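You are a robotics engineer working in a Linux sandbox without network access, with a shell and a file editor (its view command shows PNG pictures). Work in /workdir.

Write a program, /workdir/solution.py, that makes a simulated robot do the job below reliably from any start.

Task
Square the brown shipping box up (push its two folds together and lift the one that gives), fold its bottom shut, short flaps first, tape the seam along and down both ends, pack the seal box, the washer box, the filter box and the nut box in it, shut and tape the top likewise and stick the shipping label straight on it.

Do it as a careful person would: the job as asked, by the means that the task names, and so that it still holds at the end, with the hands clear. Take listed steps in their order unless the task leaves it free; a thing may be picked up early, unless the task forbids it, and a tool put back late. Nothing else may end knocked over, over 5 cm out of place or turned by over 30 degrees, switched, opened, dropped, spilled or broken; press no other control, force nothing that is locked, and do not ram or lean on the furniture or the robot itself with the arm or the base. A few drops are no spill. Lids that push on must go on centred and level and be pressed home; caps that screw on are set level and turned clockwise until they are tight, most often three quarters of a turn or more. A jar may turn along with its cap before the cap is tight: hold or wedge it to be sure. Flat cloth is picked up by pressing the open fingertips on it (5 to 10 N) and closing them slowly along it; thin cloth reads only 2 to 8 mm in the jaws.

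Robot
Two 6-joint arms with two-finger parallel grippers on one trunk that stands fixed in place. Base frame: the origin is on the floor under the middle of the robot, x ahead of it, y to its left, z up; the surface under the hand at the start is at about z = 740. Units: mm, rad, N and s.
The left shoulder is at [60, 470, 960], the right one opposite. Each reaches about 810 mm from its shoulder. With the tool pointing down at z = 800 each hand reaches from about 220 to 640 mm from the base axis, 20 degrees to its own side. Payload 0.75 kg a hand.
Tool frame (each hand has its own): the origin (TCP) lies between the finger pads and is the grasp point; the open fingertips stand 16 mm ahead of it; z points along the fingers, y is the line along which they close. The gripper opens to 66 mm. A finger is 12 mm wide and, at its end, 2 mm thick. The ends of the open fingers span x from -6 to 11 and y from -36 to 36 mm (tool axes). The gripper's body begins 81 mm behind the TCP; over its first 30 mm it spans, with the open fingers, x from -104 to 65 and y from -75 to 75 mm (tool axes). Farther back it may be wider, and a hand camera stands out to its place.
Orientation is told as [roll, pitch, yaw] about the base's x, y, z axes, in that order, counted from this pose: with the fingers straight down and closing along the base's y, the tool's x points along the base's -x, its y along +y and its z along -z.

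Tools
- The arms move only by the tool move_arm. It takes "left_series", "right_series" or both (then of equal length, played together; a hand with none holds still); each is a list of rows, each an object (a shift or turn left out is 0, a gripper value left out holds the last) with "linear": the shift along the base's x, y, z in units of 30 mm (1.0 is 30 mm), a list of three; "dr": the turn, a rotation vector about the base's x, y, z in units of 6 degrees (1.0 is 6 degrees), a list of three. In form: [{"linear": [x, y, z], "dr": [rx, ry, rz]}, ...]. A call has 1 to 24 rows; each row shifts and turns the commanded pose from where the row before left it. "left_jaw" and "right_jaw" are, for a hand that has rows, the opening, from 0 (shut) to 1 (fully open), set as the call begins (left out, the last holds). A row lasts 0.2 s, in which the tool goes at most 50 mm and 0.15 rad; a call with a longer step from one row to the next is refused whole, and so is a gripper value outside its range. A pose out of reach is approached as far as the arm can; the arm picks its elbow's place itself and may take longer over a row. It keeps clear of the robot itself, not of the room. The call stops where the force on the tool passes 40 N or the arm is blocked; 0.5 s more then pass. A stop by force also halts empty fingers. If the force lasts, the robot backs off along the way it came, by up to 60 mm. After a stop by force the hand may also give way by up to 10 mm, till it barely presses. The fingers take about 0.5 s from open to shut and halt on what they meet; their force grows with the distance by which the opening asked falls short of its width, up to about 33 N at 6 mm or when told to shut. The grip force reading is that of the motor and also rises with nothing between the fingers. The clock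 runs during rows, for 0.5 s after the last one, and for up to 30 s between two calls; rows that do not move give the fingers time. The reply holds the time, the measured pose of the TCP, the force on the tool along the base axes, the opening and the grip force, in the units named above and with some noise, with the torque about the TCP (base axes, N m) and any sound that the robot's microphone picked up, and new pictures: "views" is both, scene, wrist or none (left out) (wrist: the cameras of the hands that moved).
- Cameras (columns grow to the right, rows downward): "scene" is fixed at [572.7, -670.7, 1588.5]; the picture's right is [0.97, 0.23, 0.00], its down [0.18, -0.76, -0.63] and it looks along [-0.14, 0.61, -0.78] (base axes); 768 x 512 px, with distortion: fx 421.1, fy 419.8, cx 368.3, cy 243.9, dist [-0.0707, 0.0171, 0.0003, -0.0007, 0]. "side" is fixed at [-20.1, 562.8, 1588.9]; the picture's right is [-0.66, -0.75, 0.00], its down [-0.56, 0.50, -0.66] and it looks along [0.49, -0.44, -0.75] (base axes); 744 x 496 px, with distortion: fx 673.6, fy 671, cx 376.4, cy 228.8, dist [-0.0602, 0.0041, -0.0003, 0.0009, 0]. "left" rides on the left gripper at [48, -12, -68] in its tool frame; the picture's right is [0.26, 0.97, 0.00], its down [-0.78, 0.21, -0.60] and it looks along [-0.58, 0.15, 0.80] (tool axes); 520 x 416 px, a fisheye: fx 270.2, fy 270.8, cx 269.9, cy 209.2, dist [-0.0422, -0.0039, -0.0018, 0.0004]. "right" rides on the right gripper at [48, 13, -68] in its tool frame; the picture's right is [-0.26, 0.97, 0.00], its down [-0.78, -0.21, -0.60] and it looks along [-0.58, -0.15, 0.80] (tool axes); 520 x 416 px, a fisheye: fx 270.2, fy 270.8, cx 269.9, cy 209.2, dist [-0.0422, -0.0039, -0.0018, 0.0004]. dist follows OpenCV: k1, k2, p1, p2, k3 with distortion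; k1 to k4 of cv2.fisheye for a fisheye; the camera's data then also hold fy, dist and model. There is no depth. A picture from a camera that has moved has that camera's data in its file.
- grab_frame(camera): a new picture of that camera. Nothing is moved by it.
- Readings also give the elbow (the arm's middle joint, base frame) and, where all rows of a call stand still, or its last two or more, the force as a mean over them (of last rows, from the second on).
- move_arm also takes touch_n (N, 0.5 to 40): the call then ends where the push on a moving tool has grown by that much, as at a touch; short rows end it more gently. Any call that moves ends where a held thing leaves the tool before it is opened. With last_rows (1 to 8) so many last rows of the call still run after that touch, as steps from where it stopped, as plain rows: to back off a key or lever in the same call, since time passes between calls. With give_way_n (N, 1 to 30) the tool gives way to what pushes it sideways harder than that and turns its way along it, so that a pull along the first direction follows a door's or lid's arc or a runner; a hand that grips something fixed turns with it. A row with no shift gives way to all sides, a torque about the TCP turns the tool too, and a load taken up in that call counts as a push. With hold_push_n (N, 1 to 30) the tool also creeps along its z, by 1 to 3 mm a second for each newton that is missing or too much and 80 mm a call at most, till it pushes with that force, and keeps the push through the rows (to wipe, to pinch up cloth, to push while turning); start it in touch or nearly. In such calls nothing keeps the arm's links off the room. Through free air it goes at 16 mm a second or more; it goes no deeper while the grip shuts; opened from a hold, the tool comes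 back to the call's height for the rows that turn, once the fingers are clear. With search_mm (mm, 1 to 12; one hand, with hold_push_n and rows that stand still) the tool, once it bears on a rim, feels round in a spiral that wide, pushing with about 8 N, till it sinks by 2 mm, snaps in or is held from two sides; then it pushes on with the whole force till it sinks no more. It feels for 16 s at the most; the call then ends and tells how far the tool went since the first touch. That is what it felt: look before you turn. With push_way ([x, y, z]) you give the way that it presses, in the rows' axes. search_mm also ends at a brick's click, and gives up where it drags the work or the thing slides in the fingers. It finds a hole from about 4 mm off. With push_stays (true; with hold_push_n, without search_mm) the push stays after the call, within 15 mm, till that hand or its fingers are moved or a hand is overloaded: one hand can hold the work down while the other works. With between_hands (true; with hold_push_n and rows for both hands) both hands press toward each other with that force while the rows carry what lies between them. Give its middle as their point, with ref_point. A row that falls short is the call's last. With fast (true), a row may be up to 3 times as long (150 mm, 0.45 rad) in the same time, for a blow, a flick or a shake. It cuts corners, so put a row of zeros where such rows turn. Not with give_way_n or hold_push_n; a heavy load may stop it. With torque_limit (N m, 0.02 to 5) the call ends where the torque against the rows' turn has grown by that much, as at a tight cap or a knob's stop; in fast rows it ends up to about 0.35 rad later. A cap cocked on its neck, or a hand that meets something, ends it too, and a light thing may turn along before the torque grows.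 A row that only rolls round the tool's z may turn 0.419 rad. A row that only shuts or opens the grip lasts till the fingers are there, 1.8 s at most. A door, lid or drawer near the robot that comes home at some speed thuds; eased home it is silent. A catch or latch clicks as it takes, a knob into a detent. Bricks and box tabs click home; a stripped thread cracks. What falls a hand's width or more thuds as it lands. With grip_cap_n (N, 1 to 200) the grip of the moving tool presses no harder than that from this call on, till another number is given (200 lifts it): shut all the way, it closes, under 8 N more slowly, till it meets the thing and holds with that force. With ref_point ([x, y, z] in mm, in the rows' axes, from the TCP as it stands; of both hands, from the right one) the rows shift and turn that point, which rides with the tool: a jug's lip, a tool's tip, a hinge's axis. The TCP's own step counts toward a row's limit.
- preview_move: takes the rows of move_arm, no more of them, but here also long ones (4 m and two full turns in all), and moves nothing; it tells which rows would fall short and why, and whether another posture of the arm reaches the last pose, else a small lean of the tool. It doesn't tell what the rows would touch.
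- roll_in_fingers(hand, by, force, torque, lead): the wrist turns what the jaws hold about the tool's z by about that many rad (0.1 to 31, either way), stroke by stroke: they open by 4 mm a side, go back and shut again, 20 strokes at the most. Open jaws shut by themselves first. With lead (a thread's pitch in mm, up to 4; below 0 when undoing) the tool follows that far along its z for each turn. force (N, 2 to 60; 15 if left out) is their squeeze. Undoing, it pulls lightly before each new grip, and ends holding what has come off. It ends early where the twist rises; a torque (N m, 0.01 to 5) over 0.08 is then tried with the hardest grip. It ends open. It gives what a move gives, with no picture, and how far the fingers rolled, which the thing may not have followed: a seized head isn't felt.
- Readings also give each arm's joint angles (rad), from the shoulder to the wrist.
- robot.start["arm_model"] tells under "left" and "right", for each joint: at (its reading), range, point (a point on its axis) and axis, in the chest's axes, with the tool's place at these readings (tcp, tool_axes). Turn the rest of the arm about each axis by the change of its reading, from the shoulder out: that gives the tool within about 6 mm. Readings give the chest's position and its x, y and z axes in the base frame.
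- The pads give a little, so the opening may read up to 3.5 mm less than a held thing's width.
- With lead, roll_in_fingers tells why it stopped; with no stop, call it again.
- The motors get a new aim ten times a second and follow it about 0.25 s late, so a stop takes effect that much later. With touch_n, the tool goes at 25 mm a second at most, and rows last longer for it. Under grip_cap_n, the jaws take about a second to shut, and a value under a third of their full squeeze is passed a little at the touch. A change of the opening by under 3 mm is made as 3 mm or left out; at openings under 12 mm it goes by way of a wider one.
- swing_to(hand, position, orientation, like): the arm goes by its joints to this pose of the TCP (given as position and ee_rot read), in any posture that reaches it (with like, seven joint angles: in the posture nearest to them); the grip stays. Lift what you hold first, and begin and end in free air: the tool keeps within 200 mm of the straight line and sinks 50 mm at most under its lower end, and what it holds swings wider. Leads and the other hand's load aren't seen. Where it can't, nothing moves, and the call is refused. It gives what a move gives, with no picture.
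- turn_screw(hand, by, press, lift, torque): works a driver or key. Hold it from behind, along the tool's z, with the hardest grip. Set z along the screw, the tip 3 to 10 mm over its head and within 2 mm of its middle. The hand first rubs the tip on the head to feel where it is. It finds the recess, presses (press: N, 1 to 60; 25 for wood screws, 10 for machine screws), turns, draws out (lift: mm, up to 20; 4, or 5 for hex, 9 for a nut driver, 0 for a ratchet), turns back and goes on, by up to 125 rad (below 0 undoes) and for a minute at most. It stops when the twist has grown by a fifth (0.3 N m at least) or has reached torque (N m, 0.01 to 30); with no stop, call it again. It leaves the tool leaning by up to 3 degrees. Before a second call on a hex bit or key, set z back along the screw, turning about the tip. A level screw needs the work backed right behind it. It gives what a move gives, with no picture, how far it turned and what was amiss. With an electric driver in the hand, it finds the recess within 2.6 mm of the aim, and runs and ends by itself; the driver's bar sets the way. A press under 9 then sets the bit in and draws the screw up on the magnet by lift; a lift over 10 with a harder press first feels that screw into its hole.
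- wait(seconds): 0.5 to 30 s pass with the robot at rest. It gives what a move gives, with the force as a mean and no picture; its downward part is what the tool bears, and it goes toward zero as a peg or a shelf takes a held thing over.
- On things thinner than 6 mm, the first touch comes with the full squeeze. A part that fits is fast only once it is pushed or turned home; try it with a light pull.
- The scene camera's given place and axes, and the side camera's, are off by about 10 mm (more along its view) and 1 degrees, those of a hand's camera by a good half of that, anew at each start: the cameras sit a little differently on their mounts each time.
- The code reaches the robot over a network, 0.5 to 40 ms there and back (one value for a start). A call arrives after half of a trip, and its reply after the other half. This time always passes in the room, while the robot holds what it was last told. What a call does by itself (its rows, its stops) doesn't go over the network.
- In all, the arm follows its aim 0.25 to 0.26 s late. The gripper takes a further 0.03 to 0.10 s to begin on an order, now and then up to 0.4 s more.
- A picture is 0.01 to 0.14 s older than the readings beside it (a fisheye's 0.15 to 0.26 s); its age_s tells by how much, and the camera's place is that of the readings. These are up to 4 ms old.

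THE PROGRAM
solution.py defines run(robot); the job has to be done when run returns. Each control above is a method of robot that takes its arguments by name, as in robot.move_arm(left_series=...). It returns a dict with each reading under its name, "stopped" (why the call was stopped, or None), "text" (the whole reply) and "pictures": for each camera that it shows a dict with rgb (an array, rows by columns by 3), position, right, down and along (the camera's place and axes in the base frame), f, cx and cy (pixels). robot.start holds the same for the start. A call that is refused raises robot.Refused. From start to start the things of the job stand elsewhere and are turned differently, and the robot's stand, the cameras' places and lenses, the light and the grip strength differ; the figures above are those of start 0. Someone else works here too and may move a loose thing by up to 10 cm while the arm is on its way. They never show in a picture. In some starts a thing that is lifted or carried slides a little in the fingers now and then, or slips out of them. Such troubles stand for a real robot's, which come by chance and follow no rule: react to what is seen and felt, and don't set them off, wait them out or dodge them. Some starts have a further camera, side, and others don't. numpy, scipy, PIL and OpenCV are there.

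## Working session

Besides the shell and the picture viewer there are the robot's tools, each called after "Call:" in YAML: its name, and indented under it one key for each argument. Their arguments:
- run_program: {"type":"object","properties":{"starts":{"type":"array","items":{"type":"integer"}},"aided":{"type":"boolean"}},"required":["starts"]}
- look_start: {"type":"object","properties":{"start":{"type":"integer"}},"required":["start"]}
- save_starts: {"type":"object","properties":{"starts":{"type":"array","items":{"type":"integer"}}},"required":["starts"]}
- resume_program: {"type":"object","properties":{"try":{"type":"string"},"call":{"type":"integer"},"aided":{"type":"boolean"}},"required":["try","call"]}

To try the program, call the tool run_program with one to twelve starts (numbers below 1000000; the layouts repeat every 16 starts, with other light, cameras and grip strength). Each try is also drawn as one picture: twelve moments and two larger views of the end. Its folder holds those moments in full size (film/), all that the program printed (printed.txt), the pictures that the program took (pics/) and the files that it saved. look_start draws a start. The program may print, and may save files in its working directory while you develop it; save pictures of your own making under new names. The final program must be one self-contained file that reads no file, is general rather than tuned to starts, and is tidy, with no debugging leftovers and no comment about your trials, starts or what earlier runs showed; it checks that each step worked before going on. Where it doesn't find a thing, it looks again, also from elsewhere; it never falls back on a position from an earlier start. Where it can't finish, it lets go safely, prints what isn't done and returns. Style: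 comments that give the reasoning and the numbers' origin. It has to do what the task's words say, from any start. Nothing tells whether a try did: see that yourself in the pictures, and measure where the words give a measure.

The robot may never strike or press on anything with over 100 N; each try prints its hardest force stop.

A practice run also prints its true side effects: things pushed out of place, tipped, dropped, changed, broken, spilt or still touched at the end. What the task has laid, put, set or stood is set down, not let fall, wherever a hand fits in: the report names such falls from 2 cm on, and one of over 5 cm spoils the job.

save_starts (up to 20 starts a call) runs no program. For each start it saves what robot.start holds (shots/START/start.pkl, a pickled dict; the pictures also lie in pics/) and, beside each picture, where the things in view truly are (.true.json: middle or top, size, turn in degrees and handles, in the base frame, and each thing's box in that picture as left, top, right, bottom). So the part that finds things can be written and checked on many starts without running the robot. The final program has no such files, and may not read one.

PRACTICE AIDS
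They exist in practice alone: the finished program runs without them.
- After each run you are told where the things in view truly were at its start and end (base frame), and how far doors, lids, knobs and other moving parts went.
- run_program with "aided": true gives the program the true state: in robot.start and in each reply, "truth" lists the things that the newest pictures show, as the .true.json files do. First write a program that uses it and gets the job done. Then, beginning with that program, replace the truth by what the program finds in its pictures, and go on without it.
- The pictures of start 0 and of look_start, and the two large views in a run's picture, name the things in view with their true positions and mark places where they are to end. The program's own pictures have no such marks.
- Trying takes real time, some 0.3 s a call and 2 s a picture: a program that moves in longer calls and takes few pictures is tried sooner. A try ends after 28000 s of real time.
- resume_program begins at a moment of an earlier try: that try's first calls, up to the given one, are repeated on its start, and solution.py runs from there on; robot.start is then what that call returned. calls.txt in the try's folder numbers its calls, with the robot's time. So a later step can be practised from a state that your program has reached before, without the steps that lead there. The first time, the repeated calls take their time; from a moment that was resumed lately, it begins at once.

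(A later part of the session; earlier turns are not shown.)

```bash
cd /workdir && cat src/shapes.py src/boxwork.py src/seeing.py
```

```text
from vision import *

TABLE = 740.0
# The box: half sizes inside and over the walls, flap length and board thickness (mm).
INNER_L, INNER_W, HALF_L, HALF_W, HALF_H, FLAP, BOARD = 110.0, 75.0, 113.5, 78.5, 52.75, 76.0, 3.5
# Half lengths of walls and flaps, and half heights to the creases: the two ends first, then the two sides.
WALL_HALF, FLAP_HALF, CREASE = vec(75, 75, 110, 110), vec(72.35, 72.35, 107.35, 107.35), vec(47, 47, 51, 51)


def turns(axis, degrees):
    return Rotation.from_rotvec(np.radians(degrees)[:, None] * axis).as_matrix()


def box_slabs(corner, up, down):
    """Walls and flaps (left, right, near, far) about the box's middle, for corner angles and flap angles."""
    n = len(corner)
    c, s, o = np.cos(np.radians(corner)), np.sin(np.radians(corner)), np.zeros(n)
    across, end, x, y = np.column_stack([-c, s, o]), np.column_stack([s, c, o]), np.tile(X, (n, 1)), np.tile(Y, (n, 1))
    out, along = np.stack([-end, end, -y, y], 1), np.stack([across, across, x, x], 1)
    middle = np.stack([-INNER_L * x, INNER_L * x, -INNER_W * across, INNER_W * across], 1) + BOARD / 2 * out
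    p, R = [middle], [np.stack([along, out, np.broadcast_to(Z, out.shape)], -1)]
    for way, angles in ((Z, up), (-Z, down)):
        c, s = np.cos(np.radians(angles))[..., None], np.sin(np.radians(angles))[..., None]
        p.append(middle + CREASE[:, None] * way + FLAP / 2 * (c * way - s * out))
        R.append(np.stack([along, c * out + s * way, c * way - s * out], -1))
    flaps = [(h, BOARD / 2, FLAP / 2) for h in FLAP_HALF]
    return Slabs(np.hstack(p), np.concatenate(R, 1), [(h, BOARD / 2, k) for h, k in zip(WALL_HALF, CREASE)] + 2 * flaps)


LYING = np.column_stack([Y, Z, X])


def lying_box(v):
    """Values: x, y and z of the table under the middle of the wall that lies on it, yaw, corner angle."""
    n = len(v)
    body = box_slabs(v[:, 4], np.zeros((n, 4)), np.zeros((n, 4)))
    body.p = body.p - body.p[:, 2:3] + BOARD / 2 * Y
    return body.moved(v[:, :3], turns(Z, v[:, 3]) @ LYING)


def placed(body, pose, v):
    """The first six values shift and turn a body along and about the axes of `pose` (mm, degrees)."""
    return body.moved(pose @ v[:, :3], pose.R @ from_rotvec(np.radians(v[:, 3:6])))


def adjusted(pose, v):
    return pose @ Pose(v[:3], from_rotvec(np.radians(v[3:6])))


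def standing_box(top, under):
    """Values: shift and turn of the top, corner angle, the four upper flaps' angles."""
    def shape(v):
        body = box_slabs(v[:, 6], v[:, 7:], np.full((len(v), 4), under))
        body.p = body.p - HALF_H * Z
        return placed(body, top, v)
    return shape


def rigid(parts, pose):
    """A thing made of (middle, turn about z, half sizes) cuboids."""
    middles, yaws, halves = (np.array(column, float) for column in zip(*parts))
    return lambda v: placed(Slabs(middles[None], turns(Z, yaws)[None], halves), pose, v)


# The gun's axes: origin in the roller's middle, x away from the handle, y towards the roll, z along the axles.
# The handle is one cuboid; eight more, turned against each other, make up the round roll.
GUN = [((-228, 33.5, 0), 0, (60, 10.5, 16.5))] + [((-104.5, 60, 0), 22.5 * k, (53, 10.5, 24)) for k in range(8)]
TAPE_RUN = ((-33, 34, 0), -62, (38, 0.5, 24))


def finger_edges(width):
    """The open fingers' outline as their own camera sees it: the end, the pad's far edge and the back's near edge."""
    lines = []
    for s in (-1, 1):
        y = s * width / 2
        lines += [((-0.6, y, 16), (6.8, y, 16), Z), ((-2.3, y + s * 0.2, 14), (-17.3, y + s * 4.0, -29), -X),
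                  ((8.2, y + s * 3.0, 14), (15.1, y + s * 16.5, -19), s * Y)]
    edges = strokes(lines, 1.5)
    return lambda v: Wire(np.zeros((len(v), 3)), np.tile(np.eye(3), (len(v), 1, 1)), *edges)
from motion import *


class Trouble(Exception):
    """A step that cannot be finished."""


def hand_axes(azimuth, dip, roll=0.0):
    return tool_axes(heading(azimuth, dip), heading(azimuth + 90)) @ turn(Z, roll)


def azimuth_of(direction):
    return np.degrees(np.arctan2(direction[1], direction[0]))


def level(point, yaw):
    return Pose(point, turn(Z, yaw))


def touching(point, normal, R, width=0.0):
    """Tool pose whose fingertips, `width` apart, just touch the plane through `point` with this outward normal."""
    reach = 6 * abs(R[:, 0] @ normal) + (2 + width / 2) * abs(R[:, 1] @ normal)
    return tip_pose(point + normal * reach, R, (2, 0, 16))


def apart(a, b):
    """Distance (mm) and angle (degrees) between two poses."""
    return np.linalg.norm(a.p - b.p), np.degrees(np.linalg.norm(rotvec(a.R @ b.R.T)))


def park(rig, *hands):
    """Out of the other hand's way, higher than anything on the table."""
    for _ in range(3):
        with suppress(Snag):
            return rig.travel(**{h: Pose([320, 400 * SIDE[h], 1100], hand_axes(-20 * SIDE[h], 75)) for h in hands})


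def withdraw(rig, height):
    """After a snag: lets go of any flap, and takes both hands straight up."""
    rig.anchor(*HANDS)
    for _ in range(3):
        with suppress(Snag):
            rig.move(jaws={h: max(rig.width(h), 20) for h in HANDS}, rest=2, grip_cap_n=200)
            rig.move(**{h: rig.aim[h] @ Pose(-15 * Z) for h in HANDS}, step=10)
            rig.rise(height, *HANDS)
            return
from scipy.optimize import least_squares
from boxwork import *


def within_reach(hand, pose, spare=20.0):
    short = max(0, spare - joints_for(hand, pose)[1])
    return pose.shifted(short * unit(SHOULDER[hand] - pose @ vec(0, 0, -HAND)))


def vantage(hand, target, distance, azimuth, dip, roll=0.0):
    """The hand placed so that its camera has the target in the upper half of the picture, clear of the fingers."""
    R = hand_axes(azimuth, dip, roll)
    ray = R @ MOUNT[hand].R @ unit([0, -0.22, 1])
    return within_reach(hand, Pose(np.asarray(target, float) - distance * ray - R @ MOUNT[hand].p, R))


OPEN = {'left': 66, 'right': 66}
# Azimuth, dip and roll of the looks at the flat box that tell most about the joints' zero points.
CALIBRATION_LOOKS = {'left': ((-60, 55, -90), (-80, 55, 0), (-100, 65, 0), (-20, 55, 90)),
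                     'right': ((20, 55, -90), (100, 65, 0), (80, 55, 45), (80, 55, 135))}
FLAT = 2.0
# Logarithms of red and of blue over green of brown board; what a camera shows beyond that is its colour cast.
CARDBOARD = vec(0.2, -0.36)


def lying_frame(values):
    return Pose(values[:3], turn(Z, values[3]))


def flat_middle(values):
    return lying_frame(values) @ vec(0, -INNER_W, 8)


def sight(rig, hands, target, examine, what, distance=370, dip=72):
    """Looks at the target from up to four places, until `examine` finds the thing in the pictures."""
    for swing, farther, steeper in ((18, 0, 0), (-8, 70, 8), (30, -20, -8), (5, 140, 14)):
        with suppress(Snag):
            rig.travel(**{h: vantage(h, target, distance + farther, azimuth_of(target - SHOULDER[h]) - SIDE[h] * swing,
                                     dip + steeper) for h in hands}, jaws={h: 66 for h in hands})
        views = rig.look(*hands)
        fit = examine(views)
        rig.seen(what, views, fit)
        if fit.quality > 0.7:
            return fit
    raise Trouble(what + ' was not found')


def find_flat_box(rig):
    def examine(views):
        paints = [view.cardboard() for view in views]
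        start = likeliest(views, paints, lying_box, vec(450, 75, TABLE, 0, FLAT), vec(180, 260, 0, 45, 0))
        return Fit(views, paints, lying_box, start, [50, 50, 0, 20, 0], reaches=(30, 20, 12, 6, 4, 3))

    return sight(rig, HANDS, vec(440, 0, TABLE), examine, 'the flat box', 420).x


def fit_lying_box(views, guess):
    guesses = [np.r_[guess[:4], corner] for corner in (guess[4], 88, 48, FLAT, 68, 25, 130, 110)]
    return locate(views, [view.cardboard() for view in views], lying_box, guesses, [30, 30, 0, 10, 15], [130, 130, 0, 35, 0])


def see_lying_box(rig, guess, hands=HANDS):
    return sight(rig, hands, flat_middle(guess), lambda views: fit_lying_box(views, guess), 'the lying box', 400).x


def find_table_edge(rig):
    """The x at which the table's green begins in front of the robot, with the hands over the table."""
    x, y = np.meshgrid(np.arange(120, 420, 3.0), np.arange(-220, 220, 10.0))
    points = np.stack([x, y, np.full_like(x, TABLE)], -1)
    green = np.max([sample(view.table(), view.project(points)) for view in rig.look(*HANDS)], 0)
    begins = cv2.blur(green, (5, 1)) > 0.6
    if begins.any(1).sum() < 8:
        raise Trouble('the table was not found')
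    return np.percentile(x[0, begins.argmax(1)][begins.any(1)], 30)


GUN_MIDDLE = vec(-140, 50, 0)


def fit_gun(views, guess):
    """The gun lying on its mat: the fit, and the pose of its roller."""
    for view in views:
        # The mat is as dark as the fingers, but here they hide little.
        view.known = np.ones_like(view.known)
    middle, parts = guess @ Pose(GUN_MIDDLE), [(p - GUN_MIDDLE, yaw, half) for p, yaw, half in GUN]
    fit = locate(views, [view.warm() for view in views], rigid(parts, middle), [np.zeros(6)], [30, 30, 1, 0, 0, 10],
                 [170, 200, 0, 0, 0, 50], enough=0.75)
    return fit, adjusted(middle, fit.x) @ Pose(-GUN_MIDDLE)


def see_gun(rig, guess, distance):
    fit = sight(rig, ['right'], guess @ GUN_MIDDLE, lambda views: fit_gun(views, guess)[0], 'the tape gun', distance, 78)
    return adjusted(guess @ Pose(GUN_MIDDLE), fit.x) @ Pose(-GUN_MIDDLE)


def calibrate(rig, flat):
    """The joints' zero points are off by a degree or two and the cameras by millimetres. The fingertips show how each
    camera sits, and the flat box, seen from eight sides, shows the joints' errors. Returns the box, or None if the
    looks disagree because it was moved meanwhile."""
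    looks, pictures, tints = [], {h: [] for h in HANDS}, {h: [] for h in HANDS}
    for k in range(4):
        rig.travel(**{h: vantage(h, flat_middle(flat), 330, *CALIBRATION_LOOKS[h][k]) for h in HANDS}, jaws=OPEN)
        for hand, view in zip(HANDS, rig.look(*HANDS)):
            view.slack *= 3
            fit = Fit([view], [view.cardboard()], lying_box, flat, np.zeros(5), reaches=(30, 20, 12, 6, 4, 3))
            pictures[hand].append(view)
            if fit.quality > 0.7:
                looks.append((hand, rig.pose(hand), rig.joints(hand), fit.poses[0], np.linalg.cholesky(fit.information).T))
                uv = view.project(flat_middle(flat) + 60 * CORNERS[None] * [1, 2, 0], fit.poses[0])
                tints[hand].append([np.median(sample(tint, uv)) for tint in (view.red, view.blue)])
    if min(sum(look[0] == h for look in looks) for h in HANDS) < 3:
        return None
    mounts = {}
    for hand, views in pictures.items():
        # In the mean of the pictures the fingers stay dark and everything behind them is grey.
        view = views[0].showing(np.mean([v.rgb for v in views], 0), (6.0, 0.6))
        view.pose = MOUNT[hand]
        fit = Fit([view], [ramp(view.light, 85, 55)], finger_edges(66), [0], [0], reaches=(30, 20, 12, 6, 3))
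        mounts[hand] = fit.poses[0], np.linalg.cholesky(fit.information).T
    size = np.r_[np.tile(np.r_[np.radians([0.6, 0.4, 0.5, 1.5, 1.5, 2.5]), 5, 5, 5, np.radians([0.6] * 3)], 2), 30, 30, 5]

    def unpack(u):
        p = u * size
        return {'left': p[:12], 'right': p[12:24]}, flat + [p[24], p[25], 0, p[26], 0]

    def misfit(u):
        arms, box = unpack(u)
        back, rows = lying_frame(flat) @ lying_frame(box).inv(), []
        for hand, pose, q, seen, weight in looks:
            eye = back @ nudged(hand, pose, q, arms[hand][:6]) @ corrected(mounts[hand][0], arms[hand][6:])
            rows.append(weight @ np.r_[eye.p - seen.p, rotvec(eye.R @ seen.R.T)])
        return np.concatenate(rows + [mounts[h][1] @ arms[h][6:] for h in HANDS] + [u])

    result = least_squares(misfit, np.zeros(27), loss='soft_l1', f_scale=2)
    arms, box = unpack(result.x)
    rig.note('calibration n %d chi %.2f' % (len(looks), np.sqrt(np.mean(result.fun ** 2))), *[np.degrees(arms[h][:6]) for h in HANDS])
    if np.sqrt(np.mean(result.fun ** 2)) > 2:
        return None
    for hand in HANDS:
        rig.offsets[hand] = rig.offsets[hand] + arms[hand][:6]
        rig.mount[hand] = corrected(mounts[hand][0], arms[hand][6:])
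        rig.cast[hand] = np.median(tints[hand], 0) - CARDBOARD
    rig.slack = (1.5, 0.3)
    rig.anchor(*HANDS)
    return box


class Box:
    """The standing box: pose of its top's middle (x towards the right arm's end), corner angle, and the angles by
    which the flaps above (left, right, near, far) and below are folded inward."""

    def __init__(self, top, corner, flaps, under):
        self.top, self.corner, self.flaps, self.under = top, corner, np.array(flaps, float), under
        self.left, self.right, self.near, self.far = self.flaps


def fit_box(views, box, states):
    paints, shape = [view.cardboard() for view in views], standing_box(box.top, box.under)
    guesses = [np.r_[np.zeros(6), box.corner, flaps] for flaps in states + (box.flaps,)]
    return locate(views, paints, shape, guesses, [20, 20, 1.5, 1, 1, 8, 4] + [25] * 4, [120, 120, 0, 0, 0, 35, 0] + [0] * 4)


def see_box(job, *states, hands=HANDS):
    """Measures the standing box. Its flaps stand as they did before, or about as in one of the states."""
    rig, box = job.rig, job.box
    rig.rise(box.top.p[2] + 115, *hands)
    x = sight(rig, hands, box.top.p, lambda views: fit_box(views, box, states), 'the box').x
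    top = adjusted(box.top, x)
    job.box = Box(level(top.p, azimuth_of(top.R[:, 0])), x[6], x[7:], box.under)
    rig.note('   top', job.box.top.p, azimuth_of(top.R[:, 0]))
    return job.box
```

```bash
cd /workdir && cat src/squaring.py src/turning.py
```

```text
from seeing import *

SPOT_YAW = -32.0


def survey(job):
    rig = job.rig
    for _ in range(3):
        job.lying = calibrate(rig, find_flat_box(rig))
        if job.lying is not None:
            break
    else:
        raise Trouble('the cameras could not be calibrated')
    edge = find_table_edge(rig)
    job.gun = see_gun(rig, Pose([590, -380, TABLE + 35]), 400)
    job.spot = vec(np.clip(edge + 130, 380, 415), max(-45, job.gun.p[1] + 256))


def slide_flat(rig, flat, goal):
    """Both hands press their open fingertips on the flat box, which grips them better than the table, and move it."""
    def press(frame, height):
        return {h: frame @ tip_pose(vec(-30, y, height), hand_axes(-SIDE[h] * 48, 77), TIP)
                for h, y in (('left', 50), ('right', -190))}

    start, end = lying_frame(flat), lying_frame(goal)
    rig.travel(**press(start, 80))
    rig.reach(**press(start, 30))
    drag = 4 * capped(end.p - start.p, 10) / 10
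    for frame, force in ((start, -9 * Z), (end, drag - 9 * Z)):
        rig.move(**{h: rig.loaded(h, p, (force, TIP)) for h, p in press(frame, 10).items()}, step=8)
    rig.move(**press(end, 25), step=8)
    rig.anchor(*HANDS)
    rig.rise(TABLE + 120, *HANDS)


def place_flat(job):
    """Moves the flat box to where both fingertips find table beside it and the right hand clears the gun."""
    for _ in range(4):
        flat = job.lying = see_lying_box(job.rig, job.lying)
        goal = flat.copy()
        goal[0] = np.clip(flat[0], 472, 478)
        goal[1] = max(min(flat[1], 110), job.gun.p[1] + np.interp(job.gun.p[0], [560, 600], [452, 432]))
        goal[3] = np.clip(flat[3], -3, 2)
        job.rig.note('flat', flat, goal)
        if np.abs(goal - flat)[:2].max() < 8 and abs(goal[3] - flat[3]) < 3:
            return
        slide_flat(job.rig, flat, goal)
    job.lying = see_lying_box(job.rig, job.lying)


def spatula(point, azimuth, dip, width):
    """The hand with one finger above the other and the lower fingertip at `point`."""
    R = tool_axes(heading(azimuth, dip), heading(azimuth, dip - 90))
    return tip_pose(point, R, (3, -max(2, width / 2 + 1), 16))


def clamp_pose(frame, x, z):
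    return frame @ spatula(vec(x, -20, z), -4, 45, 0)


def wedge_pose(frame, y, z):
    return frame @ spatula(vec(-75, y, z), 95, 63, 66)


def lifting_pose(frame, angle, shut):
    """The right fingertip on the end wall, which turns up about the fold between the two lower panels."""
    a = np.radians(angle)
    radius = 125 if shut else np.interp(angle, [0, 30, 80], [145, 144, 138])
    point = vec(np.interp(angle, [10, 60], [-75, -40]), -INNER_L - radius * np.cos(a) - 3 * np.sin(a),
                2 + radius * np.sin(a) - 3 * min(0, np.cos(a)))
    return frame @ spatula(point, np.interp(angle, [60, 130], [95, 82]), np.interp(angle, [10, 50], [63, 47]), 0 if shut else 66)


def close_look(job, hand):
    """The lying box as this hand's own camera sees it from where it is, which takes the arm's last errors out."""
    views = job.rig.look(hand)
    fit = Fit(views, [views[0].cardboard()], lying_box, job.lying, [10, 10, 4, 3, 0], reaches=(30, 20, 12, 6, 4, 3))
    job.rig.seen('the lying box ' + hand, views, fit)
    if fit.quality < 0.45:
        raise Snag('the box is not where it was')
    return lying_frame(fit.x)


def press_down(rig, hand, pose, force):
    """Presses the fingertip on what lies at `pose`; returns how much higher it has come to rest."""
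    rig.move(**{hand: rig.loaded(hand, pose, (-force * Z, TIP)).shifted(-3 * Z)}, step=4)
    return rig.pose(hand).p[2] - pose.p[2]


def clamp_flap(job):
    """The lower long flap stands out 4 mm from under the short flap above it. The left fingertip comes in at the
    height of the gap between the two until it nudges the box, and presses on that ledge. Returns the height of the
    hand with the tip on the bare table."""
    rig = job.rig
    for height in (5.5, 7.0, 4.5):
        rig.reach(left=clamp_pose(lying_frame(job.lying), -146, 30))
        frame = close_look(job, 'left')
        rig.reach(left=clamp_pose(frame, -140, 10), step=10)
        frame = frame.shifted(press_down(rig, 'left', clamp_pose(frame, -140, 0), 8) * Z)
        rig.move(left=clamp_pose(frame, -140, 12), step=6)
        for x in (-134, -128, -122):
            rig.reach(left=clamp_pose(frame, x, height), within=1.0, step=4)
        rest = press_down(rig, 'left', clamp_pose(frame, -118, 0), 9)
        rig.note('  rest', frame.inv() @ (rig.pose('left') @ vec(3, -2, 16)))
        if 1.8 < rest < 6.5:
            return clamp_pose(frame, 0, 0).p[2]
        release_flap(rig, frame)
    raise Snag('the fingertip missed the flap')


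def release_flap(rig, frame):
    rig.move(left=rig.pose('left').shifted(3 * Z), step=5)
    rig.move(left=rig.aim['left'].shifted(frame.R @ vec(-25, 0, 20)), step=10)
    rig.anchor('left')


def swing_wall(rig, frame, start, end, shut):
    angles = np.linspace(start, end, int(abs(end - start) / 8) + 2)[1:]
    rig.move(right=[lifting_pose(frame, a, shut) for a in angles], step=12)


def lift_fold(job, floor):
    """The right finger's pad presses against the right fold, which lies 5 mm over the table, and carries it up."""
    rig = job.rig
    rig.reach(right=wedge_pose(lying_frame(job.lying), -285, 30))
    frame = close_look(job, 'right')
    rig.reach(right=wedge_pose(frame, -278, 10), step=10)
    frame = frame.shifted(press_down(rig, 'right', wedge_pose(frame, -278, 0), 6) * Z)
    rig.move(right=wedge_pose(frame, -278, 8), step=6)
    for y in (-268, -257):
        rig.reach(right=wedge_pose(frame, y, 2.5), within=1.5, step=5)
    rig.note('  in', frame.inv() @ (rig.pose('right') @ vec(3, -34, 16)))
    for start, end in ((0, 20), (20, 40), (40, 65), (65, 100)):
        swing_wall(rig, frame, start, end, False)
        if rig.pose('left').p[2] < floor + 1.2:
            break
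    else:
        rig.wait(10)
    rig.note('lifted %d left %.1f' % (end, rig.pose('left').p[2] - floor))
    back = end - 15 if end == 100 else 5
    swing_wall(rig, frame, end, back, False)
    rig.move(right=rig.aim['right'].shifted(frame.R @ vec(0, -110 if end == 100 else -30, 30)), step=12)


def overfold(job, depth):
    """The creases spring back by about 45 degrees, so the shut fingertips lay the wall over by that much too far."""
    rig, frame, corner = job.rig, lying_frame(job.lying), job.lying[4]
    start = lifting_pose(frame, corner - 14, True)
    rig.travel(right=start.shifted(frame.R @ vec(0, -40, 60)), jaws={'right': 0})
    rig.reach(right=[start.shifted(frame.R @ vec(0, -25, 0)), start])
    swing_wall(rig, frame, corner - 14, depth, True)
    rig.note('deep')
    rig.wait(20)
    swing_wall(rig, frame, depth, 60, True)


def see_corner(job, hands):
    job.rig.rise(TABLE + 220, *hands)
    job.lying = see_lying_box(job.rig, job.lying, hands)
    return job.lying[4]


def open_up(job):
    rig, depth = job.rig, 135
    if job.lying[4] > 90:
        return rig.wait(20)
    if job.lying[4] < 25:
        place_flat(job)
    frame = lying_frame(job.lying)
    rig.travel(left=clamp_pose(frame, -160, 130), right=wedge_pose(frame, -285, 170), jaws={'left': 0, 'right': 66})
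    floor = clamp_flap(job)
    if job.lying[4] < 25:
        lift_fold(job, floor)
    for _ in range(3):
        if rig.pose('left').p[2] < floor + 1.2 or not 25 < see_corner(job, ['right']) < 86:
            break
        depth = 135 if job.lying[4] < 65 else min(150, depth + 91 - job.lying[4])
        overfold(job, depth)
    release_flap(rig, frame)


def square_box(job):
    for _ in range(5):
        try:
            open_up(job)
        except Snag:
            withdraw(job.rig, TABLE + 220)
        if 83 < see_corner(job, HANDS) < 103:
            return
    raise Trouble('the box could not be squared up')


def lying_pose(values):
    """The lying box's middle and axes: x along it, y up, z away from the robot."""
    corner = np.radians(values[4])
    return lying_frame(values) @ Pose([0, -INNER_W * np.cos(corner), BOARD + INNER_W * np.sin(corner)], LYING)


def tip_up(job):
    """The left hand takes the upper long flap at the near end and stands the box on its far end, bottom up."""
    rig = job.rig
    box = lying_pose(job.lying)
    grip = Pose([25 - INNER_W * np.cos(np.radians(job.lying[4])), 76.75, -102], tool_axes(turn(Y, -25) @ Z, Y))
    way, swing = [], SPOT_YAW + 90 - job.lying[3]
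    for s in np.linspace(0, 1, 10):
        R = turn(Z, s * swing) @ box.R @ turn(X, 90 * s)
        xy = box.p[:2] + (job.spot - box.p[:2]) * min(1, 1.5 * s)
        way.append(Pose([*xy, TABLE + 12 + 127 * abs(R[2, 2]) + HALF_W * abs(R[2, 1])], R) @ grip)
    park(rig, 'right')
    rig.travel(left=(box @ grip @ Pose(-70 * Z)).shifted(90 * Z), jaws={'left': 66})
    rig.reach(left=box @ grip @ Pose(-60 * Z))
    rig.reach(left=box @ grip, step=15)
    rig.move(jaws={'left': 0}, rest=4)
    rig.note('pinched', rig.width('left'))
    if rig.width('left') < 1:
        raise Snag('the flap is not between the fingers')
    rig.move(left=way[0], step=10)
    rig.move(left=way[1:], step=20)
    rig.move(left=way[-1].shifted(-12 * Z), step=8, rest=2)
    rig.note('down')
    rig.move(jaws={'left': 50}, rest=3)
    rig.move(left=rig.aim['left'] @ Pose(-70 * Z), step=20)


def stand_up(job):
    """A box that has slid out of the fingers on the way has either come to stand or fallen back."""
    rig = job.rig
    job.box = Box(level([*job.spot, TABLE + 127 + HALF_H], SPOT_YAW), 180 - job.lying[4], np.zeros(4), 0)
    for _ in range(4):
        try:
            tip_up(job)
        except Snag:
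            withdraw(rig, job.box.top.p[2] + 115)
        with suppress(Trouble):
            return see_box(job)
        see_corner(job, HANDS)
    raise Trouble('the box could not be stood up')
from taping import *

PACKING_SPOT = vec(385, 25)
# The box is held 30 mm under its middle, below its centre of weight, so that it swings upright by itself.
PIVOT = 30.0


def pivot_pose(hand, share, gap=0.0):
    """Shut fingertips on a long wall, rolled by a share of half a turn (axes of the box's middle). The left hand's
    lean and roll keep its camera mount above the small boxes."""
    R = hand_axes(-84, 26, 130 + 185 * share) if hand == 'left' else hand_axes(102, 12, 250 - 180 * share)
    return tip_pose(vec(0, SIDE[hand] * (HALF_W + 1 + gap), -PIVOT), R, TIP)


def roll_over(job):
    """Both hands pinch the box between their fingertips, lift it and roll it end over end."""
    rig, start = job.rig, job.box.top.shifted(-HALF_H * Z)
    end = level([*PACKING_SPOT, TABLE + HALF_H + 2 * PIVOT - 3], SPOT_YAW)
    trim = {h: np.zeros(3) for h in HANDS}

    def on_the_way(share):
        # The corners sweep 160 mm round the pivot, and stay clear of the table and the instruction board.
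        frame = start.towards(end, share)
        frame.p[2] = start.p[2] + np.interp(share, [0, 0.2, 0.7, 1], [35, 70, 70, 15])
        return frame.shifted(-25 * np.sin(np.pi * share) * X), share

    def carry(frames, step):
        frame, share = frames[-1]
        across = frame.R[:, 1]
        rig.move(**{h: [rig.loaded(h, f @ pivot_pose(h, s), (-SIDE[h] * 9 * across, TIP)).shifted(trim[h]) for f, s in frames]
                    for h in HANDS}, step=step)
        lag = {h: frame @ pivot_pose(h, share) @ TIP - rig.pose(h) @ TIP for h in HANDS}
        rig.note('s %.2f' % share, frame.R.T @ lag['left'], frame.R.T @ lag['right'], rig.rolled(frame))
        if (lag['left'] - lag['right']) @ across > 25:
            raise Snag('the box is not between the fingertips')
        for h in HANDS:
            trim[h] += 0.6 * (lag[h] + across * ((sum(lag.values()) / 2 - lag[h]) @ across))

    rig.travel(left=(start @ pivot_pose('left', 0, 50)).shifted(120 * Z),
               right=(start @ pivot_pose('right', 0, 60)).shifted(170 * Z), jaws={h: 0 for h in HANDS})
    rig.move(**{h: (start @ pivot_pose(h, 0, 30)).shifted(10 * Z) for h in HANDS})
    rig.reach(**{h: start @ pivot_pose(h, 0, 6) for h in HANDS})
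    carry([(start, 0)], 6)
    for first, last in ((0, 0), (0, 0.25), (0.25, 0.5), (0.5, 0.75), (0.75, 1)):
        carry([on_the_way(s) for s in np.linspace(first, last, 5)[1:]], 12)
    carry([(end, 1)], 6)
    rig.move(**{h: (end @ pivot_pose(h, 1, 20)).shifted(8 * Z) for h in HANDS}, step=6)
    rig.move(**{h: (end @ pivot_pose(h, 1, 50)).shifted(70 * Z) for h in HANDS})


def turn_over(job):
    """Either way up the box has the same outline; the tape tells which side is on top."""
    rig, taped_top, corner = job.rig, job.box.top.p[2], job.box.corner
    for _ in range(3):
        place = level([*PACKING_SPOT, 0], SPOT_YAW)
        try:
            roll_over(job)
        except Snag:
            withdraw(rig, taped_top + 60)
            place = job.box.top
        job.box = Box(Pose([*place.p[:2], TABLE + 2 * HALF_H], place.R), 180 - corner, np.zeros(4), 90)
        top = see_box(job).top
        top = Pose([*top.p[:2], taped_top], top.R)
        if taped(rig.views, top, SEAM).mean() < 0.5:
            return
        job.box = Box(top, corner, SHUT, 0)
    raise Trouble('the box could not be turned over')


def inner_pose(hand, angle):
    """Shut fingertips on the inner face of the long flap on that hand's side."""
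    out = SIDE[hand] * Y
    up, normal = flap_axes(out, angle)
    R = hand_axes(-3, 58) if hand == 'left' else hand_axes(92, 62)
    return touching(hinge_of(out) + 58 * up - BOARD / 2 * normal, -normal, R)


def splay_flaps(job):
    """Both long flaps are pushed outward at once, so the box stays where it is. From 80 degrees they return to 45."""
    rig, top, rests = job.rig, job.box.top, {'left': job.box.far, 'right': job.box.near}
    start = {h: top @ inner_pose(h, min(rests[h], 0) + 12) for h in HANDS}
    rig.travel(**{h: above(top, p).shifted(SIDE[h] * 20 * top.R[:, 1]) for h, p in start.items()}, jaws={h: 0 for h in HANDS})
    rig.reach(**{h: p.shifted(40 * Z) for h, p in start.items()})
    rig.reach(**start, step=10)
    rig.move(**{h: [rig.loaded(h, top @ inner_pose(h, a), (top.R @ flap_axes(SIDE[h] * Y, a)[1]
                                                         * crease_force(5 - a, -rests[h], 8), TIP))
                    for a in np.linspace(min(rests[h], 0) + 5, -80, 12)] for h in HANDS}, step=8)
    rig.note('splayed')
    rig.wait(2)
    rig.move(**{h: [top @ inner_pose(h, a) for a in (-70, -50, -30)] + [(top @ inner_pose(h, -10)).shifted(60 * Z)]
                for h in HANDS}, step=12)


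def open_wide(job):
    """The gripper only gets down into the box with the long flaps spread."""
    for _ in range(4):
        if max(job.box.near, job.box.far) < -32:
            return
        try:
            splay_flaps(job)
        except Snag:
            withdraw(job.rig, job.box.top.p[2] + 115)
        see_box(job, [0, 0, -45, -45])
    raise Trouble('the long flaps could not be spread')
```

```bash
cd /workdir && cat src/closing.py src/taping.py
```

```text
from squaring import *

LONG_HINGE, SHORT_HINGE = vec(0, 76.75, -1.75), vec(111.75, 0, -5.75)
# The long flaps are worked a little off the middle, towards the left arm, which has less reach to spare.
ALONG = -20.0


def hinge_of(out):
    return out * (abs(out[0]) * SHORT_HINGE[0] + abs(out[1]) * LONG_HINGE[1]) + Z * (SHORT_HINGE[2] if out[0] else LONG_HINGE[2])


def flap_axes(out, angle):
    """Direction from hinge to edge, and outer normal, of a flap folded inward by `angle` (axes of the top)."""
    a = np.radians(angle)
    return np.cos(a) * Z - np.sin(a) * out, np.cos(a) * out + np.sin(a) * Z


def short_pose(hand, angle):
    """Shut fingertips on the outer face of the short flap on that hand's side. Both hands lean 15 degrees towards the
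    right shoulder, which lifts the bulky end of the camera mount over the upright long flaps and spares the right arm's
    reach; the tips go 24 mm the other way, so that the grippers' racks pass between the long flaps."""
    if hand == 'left':
        R = turn(X, 15) @ hand_axes(0, np.interp(angle, [90, 150], [66, 82]), -90)
    else:
        R = turn(X, np.interp(angle, [20, 60], [25, 15])) @ hand_axes(180, np.interp(angle, [90, 150], [82, 86]), 90)
    out = -SIDE[hand] * X
    up, normal = flap_axes(out, angle)
    radius = np.interp(angle, [0, 50], [58, 46])
    return touching(hinge_of(out) + radius * up + BOARD / 2 * normal + 24 * Y, normal, R)


def long_pose(hand, angle):
    """Shut fingertips on the outer face of the long flap on that hand's side."""
    out = SIDE[hand] * Y
    R = hand_axes(5, 61) if hand == 'left' else hand_axes(95, 56)
    up, normal = flap_axes(out, angle)
    radius = np.interp(angle, [30, 90], [62, 48])
    return touching(hinge_of(out) + ALONG * X + radius * up + BOARD / 2 * normal, normal, R)


def pinch_pose(angle):
    """Left hand astride the far flap."""
    upright = Pose([ALONG - 3, 76.75, 50], hand_axes(0, np.interp(angle, [-25, -10], [55, 68])))
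    return upright.turned(turn(X, angle), LONG_HINGE)


def back_stop(gap):
    return touching(vec(ALONG, -HALF_W - gap, -16), -Y, hand_axes(90, 57))


def crease_force(angle, rest, full):
    """A crease is elastic over the first 45 degrees and then yields at about the same moment."""
    return full * np.clip((angle - rest) / 35, 0, 1)


def above(top, pose):
    """The pose lifted until the fingertips clear the upright flaps."""
    return pose.shifted(max(0, top.p[2] + 115 - pose.p[2]) * Z)


def fold_short_flaps(job):
    """A crease keeps two thirds of a fold that is held for some seconds, so 152 degrees leave the flaps level."""
    rig, top, rests = job.rig, job.box.top, {'left': job.box.left, 'right': job.box.right}
    start = {h: top @ short_pose(h, rests[h] - 16) for h in HANDS}
    rig.travel(**{h: above(top, p) for h, p in start.items()}, jaws={h: 0 for h in HANDS})
    rig.reach(**{h: p.shifted(35 * Z) for h, p in start.items()})
    rig.reach(**start, step=12)
    angles = {h: np.r_[np.linspace(rests[h] - 4, 152, 14), 152, 152] for h in HANDS}
    paths = {h: [top @ short_pose(h, a) for a in angles[h]] for h in HANDS}
    forces = {h: [-top.R @ flap_axes(-SIDE[h] * X, a)[1] * crease_force(a, rests[h], 7) for a in angles[h]] for h in HANDS}
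    rig.push(paths, forces, limit=15)
    rig.note('deep')
    rig.wait(6)
    rig.move(**{h: [top @ short_pose(h, 120), top @ short_pose(h, 90), above(top, top @ short_pose(h, 90))]
                for h in HANDS}, step=15)


def pinch_far_flap(rig, top, angle):
    pose = top @ pinch_pose(angle)
    clear = pose.shifted(55 * top.R @ flap_axes(Y, angle)[0])
    rig.travel(left=above(top, clear), jaws={'left': 44})
    rig.reach(left=clear)
    rig.reach(left=pose, step=15)
    rig.move(jaws={'left': 0}, rest=3, grip_cap_n=200)
    if rig.width('left') < 1:
        raise Snag('the far flap is not between the fingers')


def leave_far_flap(rig, top, angle):
    rig.move(jaws={'left': 40}, rest=2)
    rig.anchor('left')
    clear = rig.aim['left'].shifted(55 * top.R @ flap_axes(Y, angle)[0])
    rig.move(left=[clear, above(top, clear)], step=20)


def off_spot(job):
    distance, angle = apart(job.box.top, level([*job.spot, job.box.top.p[2]], SPOT_YAW))
    return distance > 14 or angle > 5


def drag_to_spot(job):
    rig, box = job.rig, job.box
    goal = level([*job.spot, box.top.p[2]], SPOT_YAW)
    park(rig, 'right')
    pinch_far_flap(rig, box.top, box.far)
    rig.reach(left=goal @ pinch_pose(box.far), step=10)
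    leave_far_flap(rig, goal, box.far)
    box.top = goal


def fold_near_flap(job):
    """The left hand holds the far flap. It gives by a centimetre, and the box with it, so the right hand follows."""
    rig, top, rest = job.rig, job.box.top, job.box.near
    pinch_far_flap(rig, top, job.box.far)
    hold, across = rig.pose('left'), top.R[:, 1]
    start = top @ long_pose('right', rest - 14)
    beside = start.shifted(-across * np.interp(rest, [-30, 0], [30, 5]))
    rig.travel(right=above(top, beside), jaws={'right': 0})
    rig.reach(right=[beside, start], step=20)
    angle, shift = rest - 8, 0.0
    for _ in range(16):
        to = min(90, angle + 15)
        force = -top.R @ flap_axes(-Y, to)[1] * crease_force(to, rest, 9)
        rig.move(right=rig.loaded('right', (top @ long_pose('right', to)).shifted(shift * across), (force, TIP)),
                 left=rig.loaded('left', hold, (-across * (force @ across), np.zeros(3))), step=8)
        shift = (rig.pose('left').p - hold.p) @ across
        _, y, z = top.inv() @ (rig.pose('right') @ TIP) - hinge_of(-Y) - shift * Y
        angle = np.degrees(np.arctan2(y, z) + np.arcsin(min(1, 6 / np.hypot(y, z))))
        if to == 90:
            break
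    rig.note('near down')
    rig.wait(2)
    rig.move(right=[(top @ long_pose('right', a)).shifted(shift * across) for a in (70, 45, 20)]
             + [(top @ back_stop(30)).shifted(70 * Z)], left=hold, step=15)
    leave_far_flap(rig, top, job.box.far)


def fold_far_flap(job):
    """The right hand, which is stiff that way, backs the near wall."""
    rig, top, rest = job.rig, job.box.top, job.box.far
    start = top @ long_pose('left', rest - 16)
    beside = start.shifted(top.R[:, 1] * np.interp(rest, [-30, 0], [25, 5]))
    rig.travel(left=above(top, beside), right=above(top, top @ back_stop(25)), jaws={'left': 0, 'right': 60})
    rig.reach(left=[beside, start], right=[(top @ back_stop(25)).shifted(30 * Z), top @ back_stop(15)], step=20)
    rig.move(right=top @ back_stop(-3), step=6)
    angles = np.r_[np.arange(rest - 4, 85, 11), 90, 90, 90]
    rig.push({'left': [top @ long_pose('left', a) for a in angles]},
             {'left': [-top.R @ flap_axes(Y, a)[1] * crease_force(a, rest, 8) for a in angles]}, limit=15, every=1)
    rig.note('far down')
    rig.wait(2)
    rig.move(left=[top @ long_pose('left', a) for a in (75, 55, 35)] + [(top @ long_pose('left', 25)).shifted(40 * Z)], step=15)
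    rig.move(right=(top @ back_stop(50)).shifted(70 * Z))


def fold_flaps(job):
    """Short flaps first. The long ones spring back to about 50 degrees, from where one hand can press both down."""
    for _ in range(12):
        box = job.box
        expected = box.flaps.copy()
        if off_spot(job) and box.far < 20:
            step = drag_to_spot
        elif min(box.left, box.right) < 78 and max(box.near, box.far) < 20:
            step, expected[:2] = fold_short_flaps, 90
        elif box.near < 38:
            step, expected[2] = fold_near_flap, 50
        elif box.far < 38:
            step, expected[3] = fold_far_flap, 50
        else:
            return
        job.rig.note('-- ' + step.__name__, '')
        try:
            step(job)
        except Snag:
            withdraw(job.rig, box.top.p[2] + 115)
        see_box(job, expected)
    raise Trouble('the flaps could not be folded')
from closing import *

# The gun's axes: origin in the roller's middle, x away from the handle, y towards the roll, z along the axles.
GUN_GRIP = Pose([-190, 33.5, -3], tool_axes(heading(0, 52), -Y))
SHUT, SPRUNG = [90, 90, 90, 90], [90, 90, 52, 52]


def gun_at(x, z, tilt, y=0.0):
    """The gun in the top's axes with its roller across the seam; at tilt 0 the handle stands straight up."""
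    forward = heading(0, 90 - tilt)
    return Pose([x, y, z], np.column_stack([forward, np.cross(-Y, forward), -Y]))


def hover(top, x, y=0.0):
    """The gun upright and so high that its roller clears the label feeder as it swings to or from its mat."""
    return top @ gun_at(x, TABLE + 235 - top.p[2], 0, y)


def straddle(z, x=-82.0):
    """Open fingertips on both long flaps, astride the seam at the left end."""
    return tip_pose(vec(x, 0, z + 2.7), hand_axes(0, 63), TIP)


def side_hold(z):
    """Shut fingertips on the far flap, clear of the tape's track."""
    return tip_pose(vec(-75, 60, z), hand_axes(-60, 48, -90), TIP)


def hold_flaps(job):
    """Presses both long flaps shut and measures the box again, as the press may shift it."""
    rig, box = job.rig, job.box
    rig.travel(left=box.top @ straddle(95), jaws={'left': 66})
    rig.reach(left=box.top @ straddle(58))
    for z, force in ((25, 6), (0, 12)):
        rig.move(left=rig.loaded('left', box.top @ straddle(z), (-force * Z, TIP)), step=6)
    rig.note('held')
    see_box(job, SHUT, hands=['right'])


def gun_way(gun, grip):
    """From high up to just above the grip. Straight ahead of the shoulder the wrist would pass through its
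    stretched posture on the way down, so for a gun that lies there the way begins farther left."""
    aside = max(0, -375 - gun.p[1]) * Y
    return [(gun @ grip).shifted(shift) for shift in (aside + 150 * Z, aside + 55 * Z, 55 * Z)]


def holds_gun(rig):
    return 15 < rig.width('right') < 28


def grasp_gun(job):
    rig, way = job.rig, gun_way(job.gun, GUN_GRIP)
    rig.travel(right=way[0])
    rig.reach(right=way[1:], step=20)
    fit, gun = fit_gun(rig.look('right'), job.gun)
    rig.seen('the tape gun', None, fit)
    if fit.quality < 0.45 or apart(gun, job.gun)[0] > 15:
        raise Snag('the tape gun is not where it was')
    job.gun, grip = gun, gun @ GUN_GRIP
    rig.reach(right=grip.shifted(35 * Z), jaws={'right': 55})
    rig.reach(right=grip, step=10)
    rig.move(jaws={'right': 0}, rest=4, grip_cap_n=200)
    job.home = job.home or gun
    rig.move(right=way[-1], step=12)
    if not holds_gun(rig):
        raise Snag('the tape gun is not between the fingers')
    rig.move(right=way[1::-1], step=20)


def leave_gun(job):
    rig = job.rig
    rig.anchor('right')
    rig.move(jaws={'right': 50}, rest=3)
    rig.move(right=gun_way(job.gun, GUN_GRIP)[::-1], step=20)


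def take_gun(job):
    for _ in range(5):
        job.gun = see_gun(job.rig, job.gun, 300)
        try:
            return grasp_gun(job)
        except Snag:
            if holds_gun(job.rig):
                return
            leave_gun(job)
    raise Trouble('the tape gun could not be taken')


def see_grip(rig, grip, hands):
    """The gun's weight turns it between the pads, so its place in the hand is measured."""
    views = rig.look(*hands)
    handle = rig.pose('right') @ grip.inv() @ Pose(GUN_GRIP.p)
    parts = [(p - GUN_GRIP.p, yaw, half) for p, yaw, half in GUN + [TAPE_RUN]]
    fit = locate(views, [view.warm() for view in views], rigid(parts, handle),
                 [[0, 0, 0, 0, droop, 0] for droop in (0, -6, 6, -12)], [5, 1, 5, 2, 8, 1.5], np.zeros(6), enough=0.8)
    rig.seen('the grip', views, fit)
    return Pose(GUN_GRIP.p) @ adjusted(handle, fit.x).inv() @ rig.pose('right') if fit.found >= 15 else grip


def roll(rig, top, grip, points, step=6):
    for point in points:
        # With the tape stuck on, a stop by force must not end the stroke.
        with suppress(Snag):
            rig.move(right=top @ gun_at(*point) @ grip, step=step)
        if not holds_gun(rig):
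            raise Snag('the tape gun has left the fingers')
        rig.gunlog(top, grip)


def lay_tape(job, grip):
    rig, top = job.rig, job.box.top
    rig.reach(right=top @ gun_at(148, -57, 0) @ grip)
    roll(rig, top, grip, [(110, -57, 0), (78, -57, 0), (78, -35, 0, -3), (90, -15, 0, -4), (100, 8, 0, -4), (98, 14, 5, -4),
                          (85, -6, 10, -6), (40, -6, 15, -8), (-10, -6, 20, -8)])
    rig.move(left=top @ straddle(25, -95), step=8)
    rig.anchor('left')
    rig.move(left=top @ side_hold(30), jaws={'left': 0})
    rig.reach(left=top @ side_hold(15))
    rig.move(left=rig.loaded('left', top @ side_hold(0), (-9 * Z, TIP)), step=6)
    roll(rig, top, grip, [(-50, -8, 25, -8), (-95, -8, 35, -8), (-125, -6, 45, -8), (-147, 2, 53, -6), (-147, -10, 53, -5),
                          (-115, -10, 53, -5), (-96, -10, 53, -5), (-96, -45, 53, -5), (-96, -62, 53, -5), (-150, -62, 45, -5)])
    roll(rig, top, grip, [(-160, -20, 35), (-160, 30, 30), (-160, 75, 25)], step=15)
    rig.move(right=top @ gun_at(-60, 75, 10, -60) @ grip, left=(top @ side_hold(80)).shifted(top.R @ vec(-20, 40, 0)), step=20)


def return_gun(job, grip):
    """From anywhere at the height of `hover` back to where the gun was first taken."""
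    rig, job.gun = job.rig, job.home
    rig.travel(right=gun_way(job.gun, grip)[0])
    grip = see_grip(rig, grip, ['right'])
    rig.reach(right=gun_way(job.gun, grip)[1:], step=20)
    rig.reach(right=(job.gun @ grip).shifted(2 * Z), step=8)
    leave_gun(job)


def stow_gun(job):
    """Sees to it that the gun lies in its place, whatever has become of it."""
    rig = job.rig
    for _ in range(4):
        try:
            if holds_gun(rig):
                rig.rise(TABLE + 235, 'right')
                return_gun(job, GUN_GRIP)
            job.gun = see_gun(rig, job.gun, 300)
            distance, angle = apart(job.gun, job.home or job.gun)
            if distance < 30 and angle < 12:
                job.home = None
                return
            take_gun(job)
        except Snag:
            rig.anchor('right')
    raise Trouble('the tape gun could not be put back')


def tape_track(view, stations, across):
    """For each station, how far beside it the tape's middle runs; nan where there is no tape. The tape is 48 mm wide
    and more orange than the board on both sides of it."""
    offsets = np.arange(-66, 67, 2.0)
    tint = sample(view.red - view.blue, view.project(stations[:, None] + offsets[:, None] * across))
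    middles = np.arange(-30, 31, 2.0)
    away = offsets[:, None] - middles
    band, left, right = (part / part.sum(0) for part in (np.abs(away) < 23, np.abs(away + 31) < 6, np.abs(away - 31) < 6))
    contrast = tint @ band - np.maximum(tint @ left, tint @ right)
    return np.where(contrast.max(1) > 0.1, middles[contrast.argmax(1)], np.nan)


def taped(views, top, stations):
    """For each station on the seam's line, whether a picture shows tape that laps it by 8 mm a side."""
    return np.any([np.abs(tape_track(view, top @ stations, top.R[:, 1])) <= 16 for view in views], 0)


SEAM = np.arange(-100, 101, 20.0)[:, None] * X


def tape_missing(job):
    """The number of places without tape, of eleven on the seam and five on the upper 42 mm of each end."""
    rig, top = job.rig, see_box(job, SHUT, SPRUNG).top
    views = rig.views
    rig.travel(left=vantage('left', top @ vec(-HALF_L, 0, -30), 240, -32, 64), right=top @ Pose([185, -30, 90], hand_axes(120, 64)))
    found = [taped(views + rig.look(*HANDS), top, SEAM)]
    for hand, view in zip(HANDS, rig.views):
        found.append(taped([view], top, -SIDE[hand] * HALF_L * X - np.arange(14, 43, 7.0)[:, None] * Z))
    rig.note('tape', *[''.join('#' if v else '-' for v in f) for f in found])
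    return int(np.sum(~np.concatenate(found)))


def run_tape(job):
    rig = job.rig
    hold_flaps(job)
    take_gun(job)
    rig.travel(right=[hover(job.box.top, 160) @ GUN_GRIP, job.box.top @ gun_at(160, -20, 0) @ GUN_GRIP])
    grip = see_grip(rig, GUN_GRIP, HANDS)
    rig.griplog(grip)
    rig.anchor('right')
    lay_tape(job, grip)
    rig.travel(right=hover(job.box.top, 140, -100) @ grip)
    return_gun(job, grip)


def tape_seam(job):
    """A strip that has run off the seam or broken off is gone over with another."""
    for allowed in (0, 0, 2, 2):
        try:
            run_tape(job)
        except Snag:
            job.rig.anchor(*HANDS)
        stow_gun(job)
        if tape_missing(job) <= allowed:
            return
    raise Trouble('the tape does not cover the seam and its ends')
```

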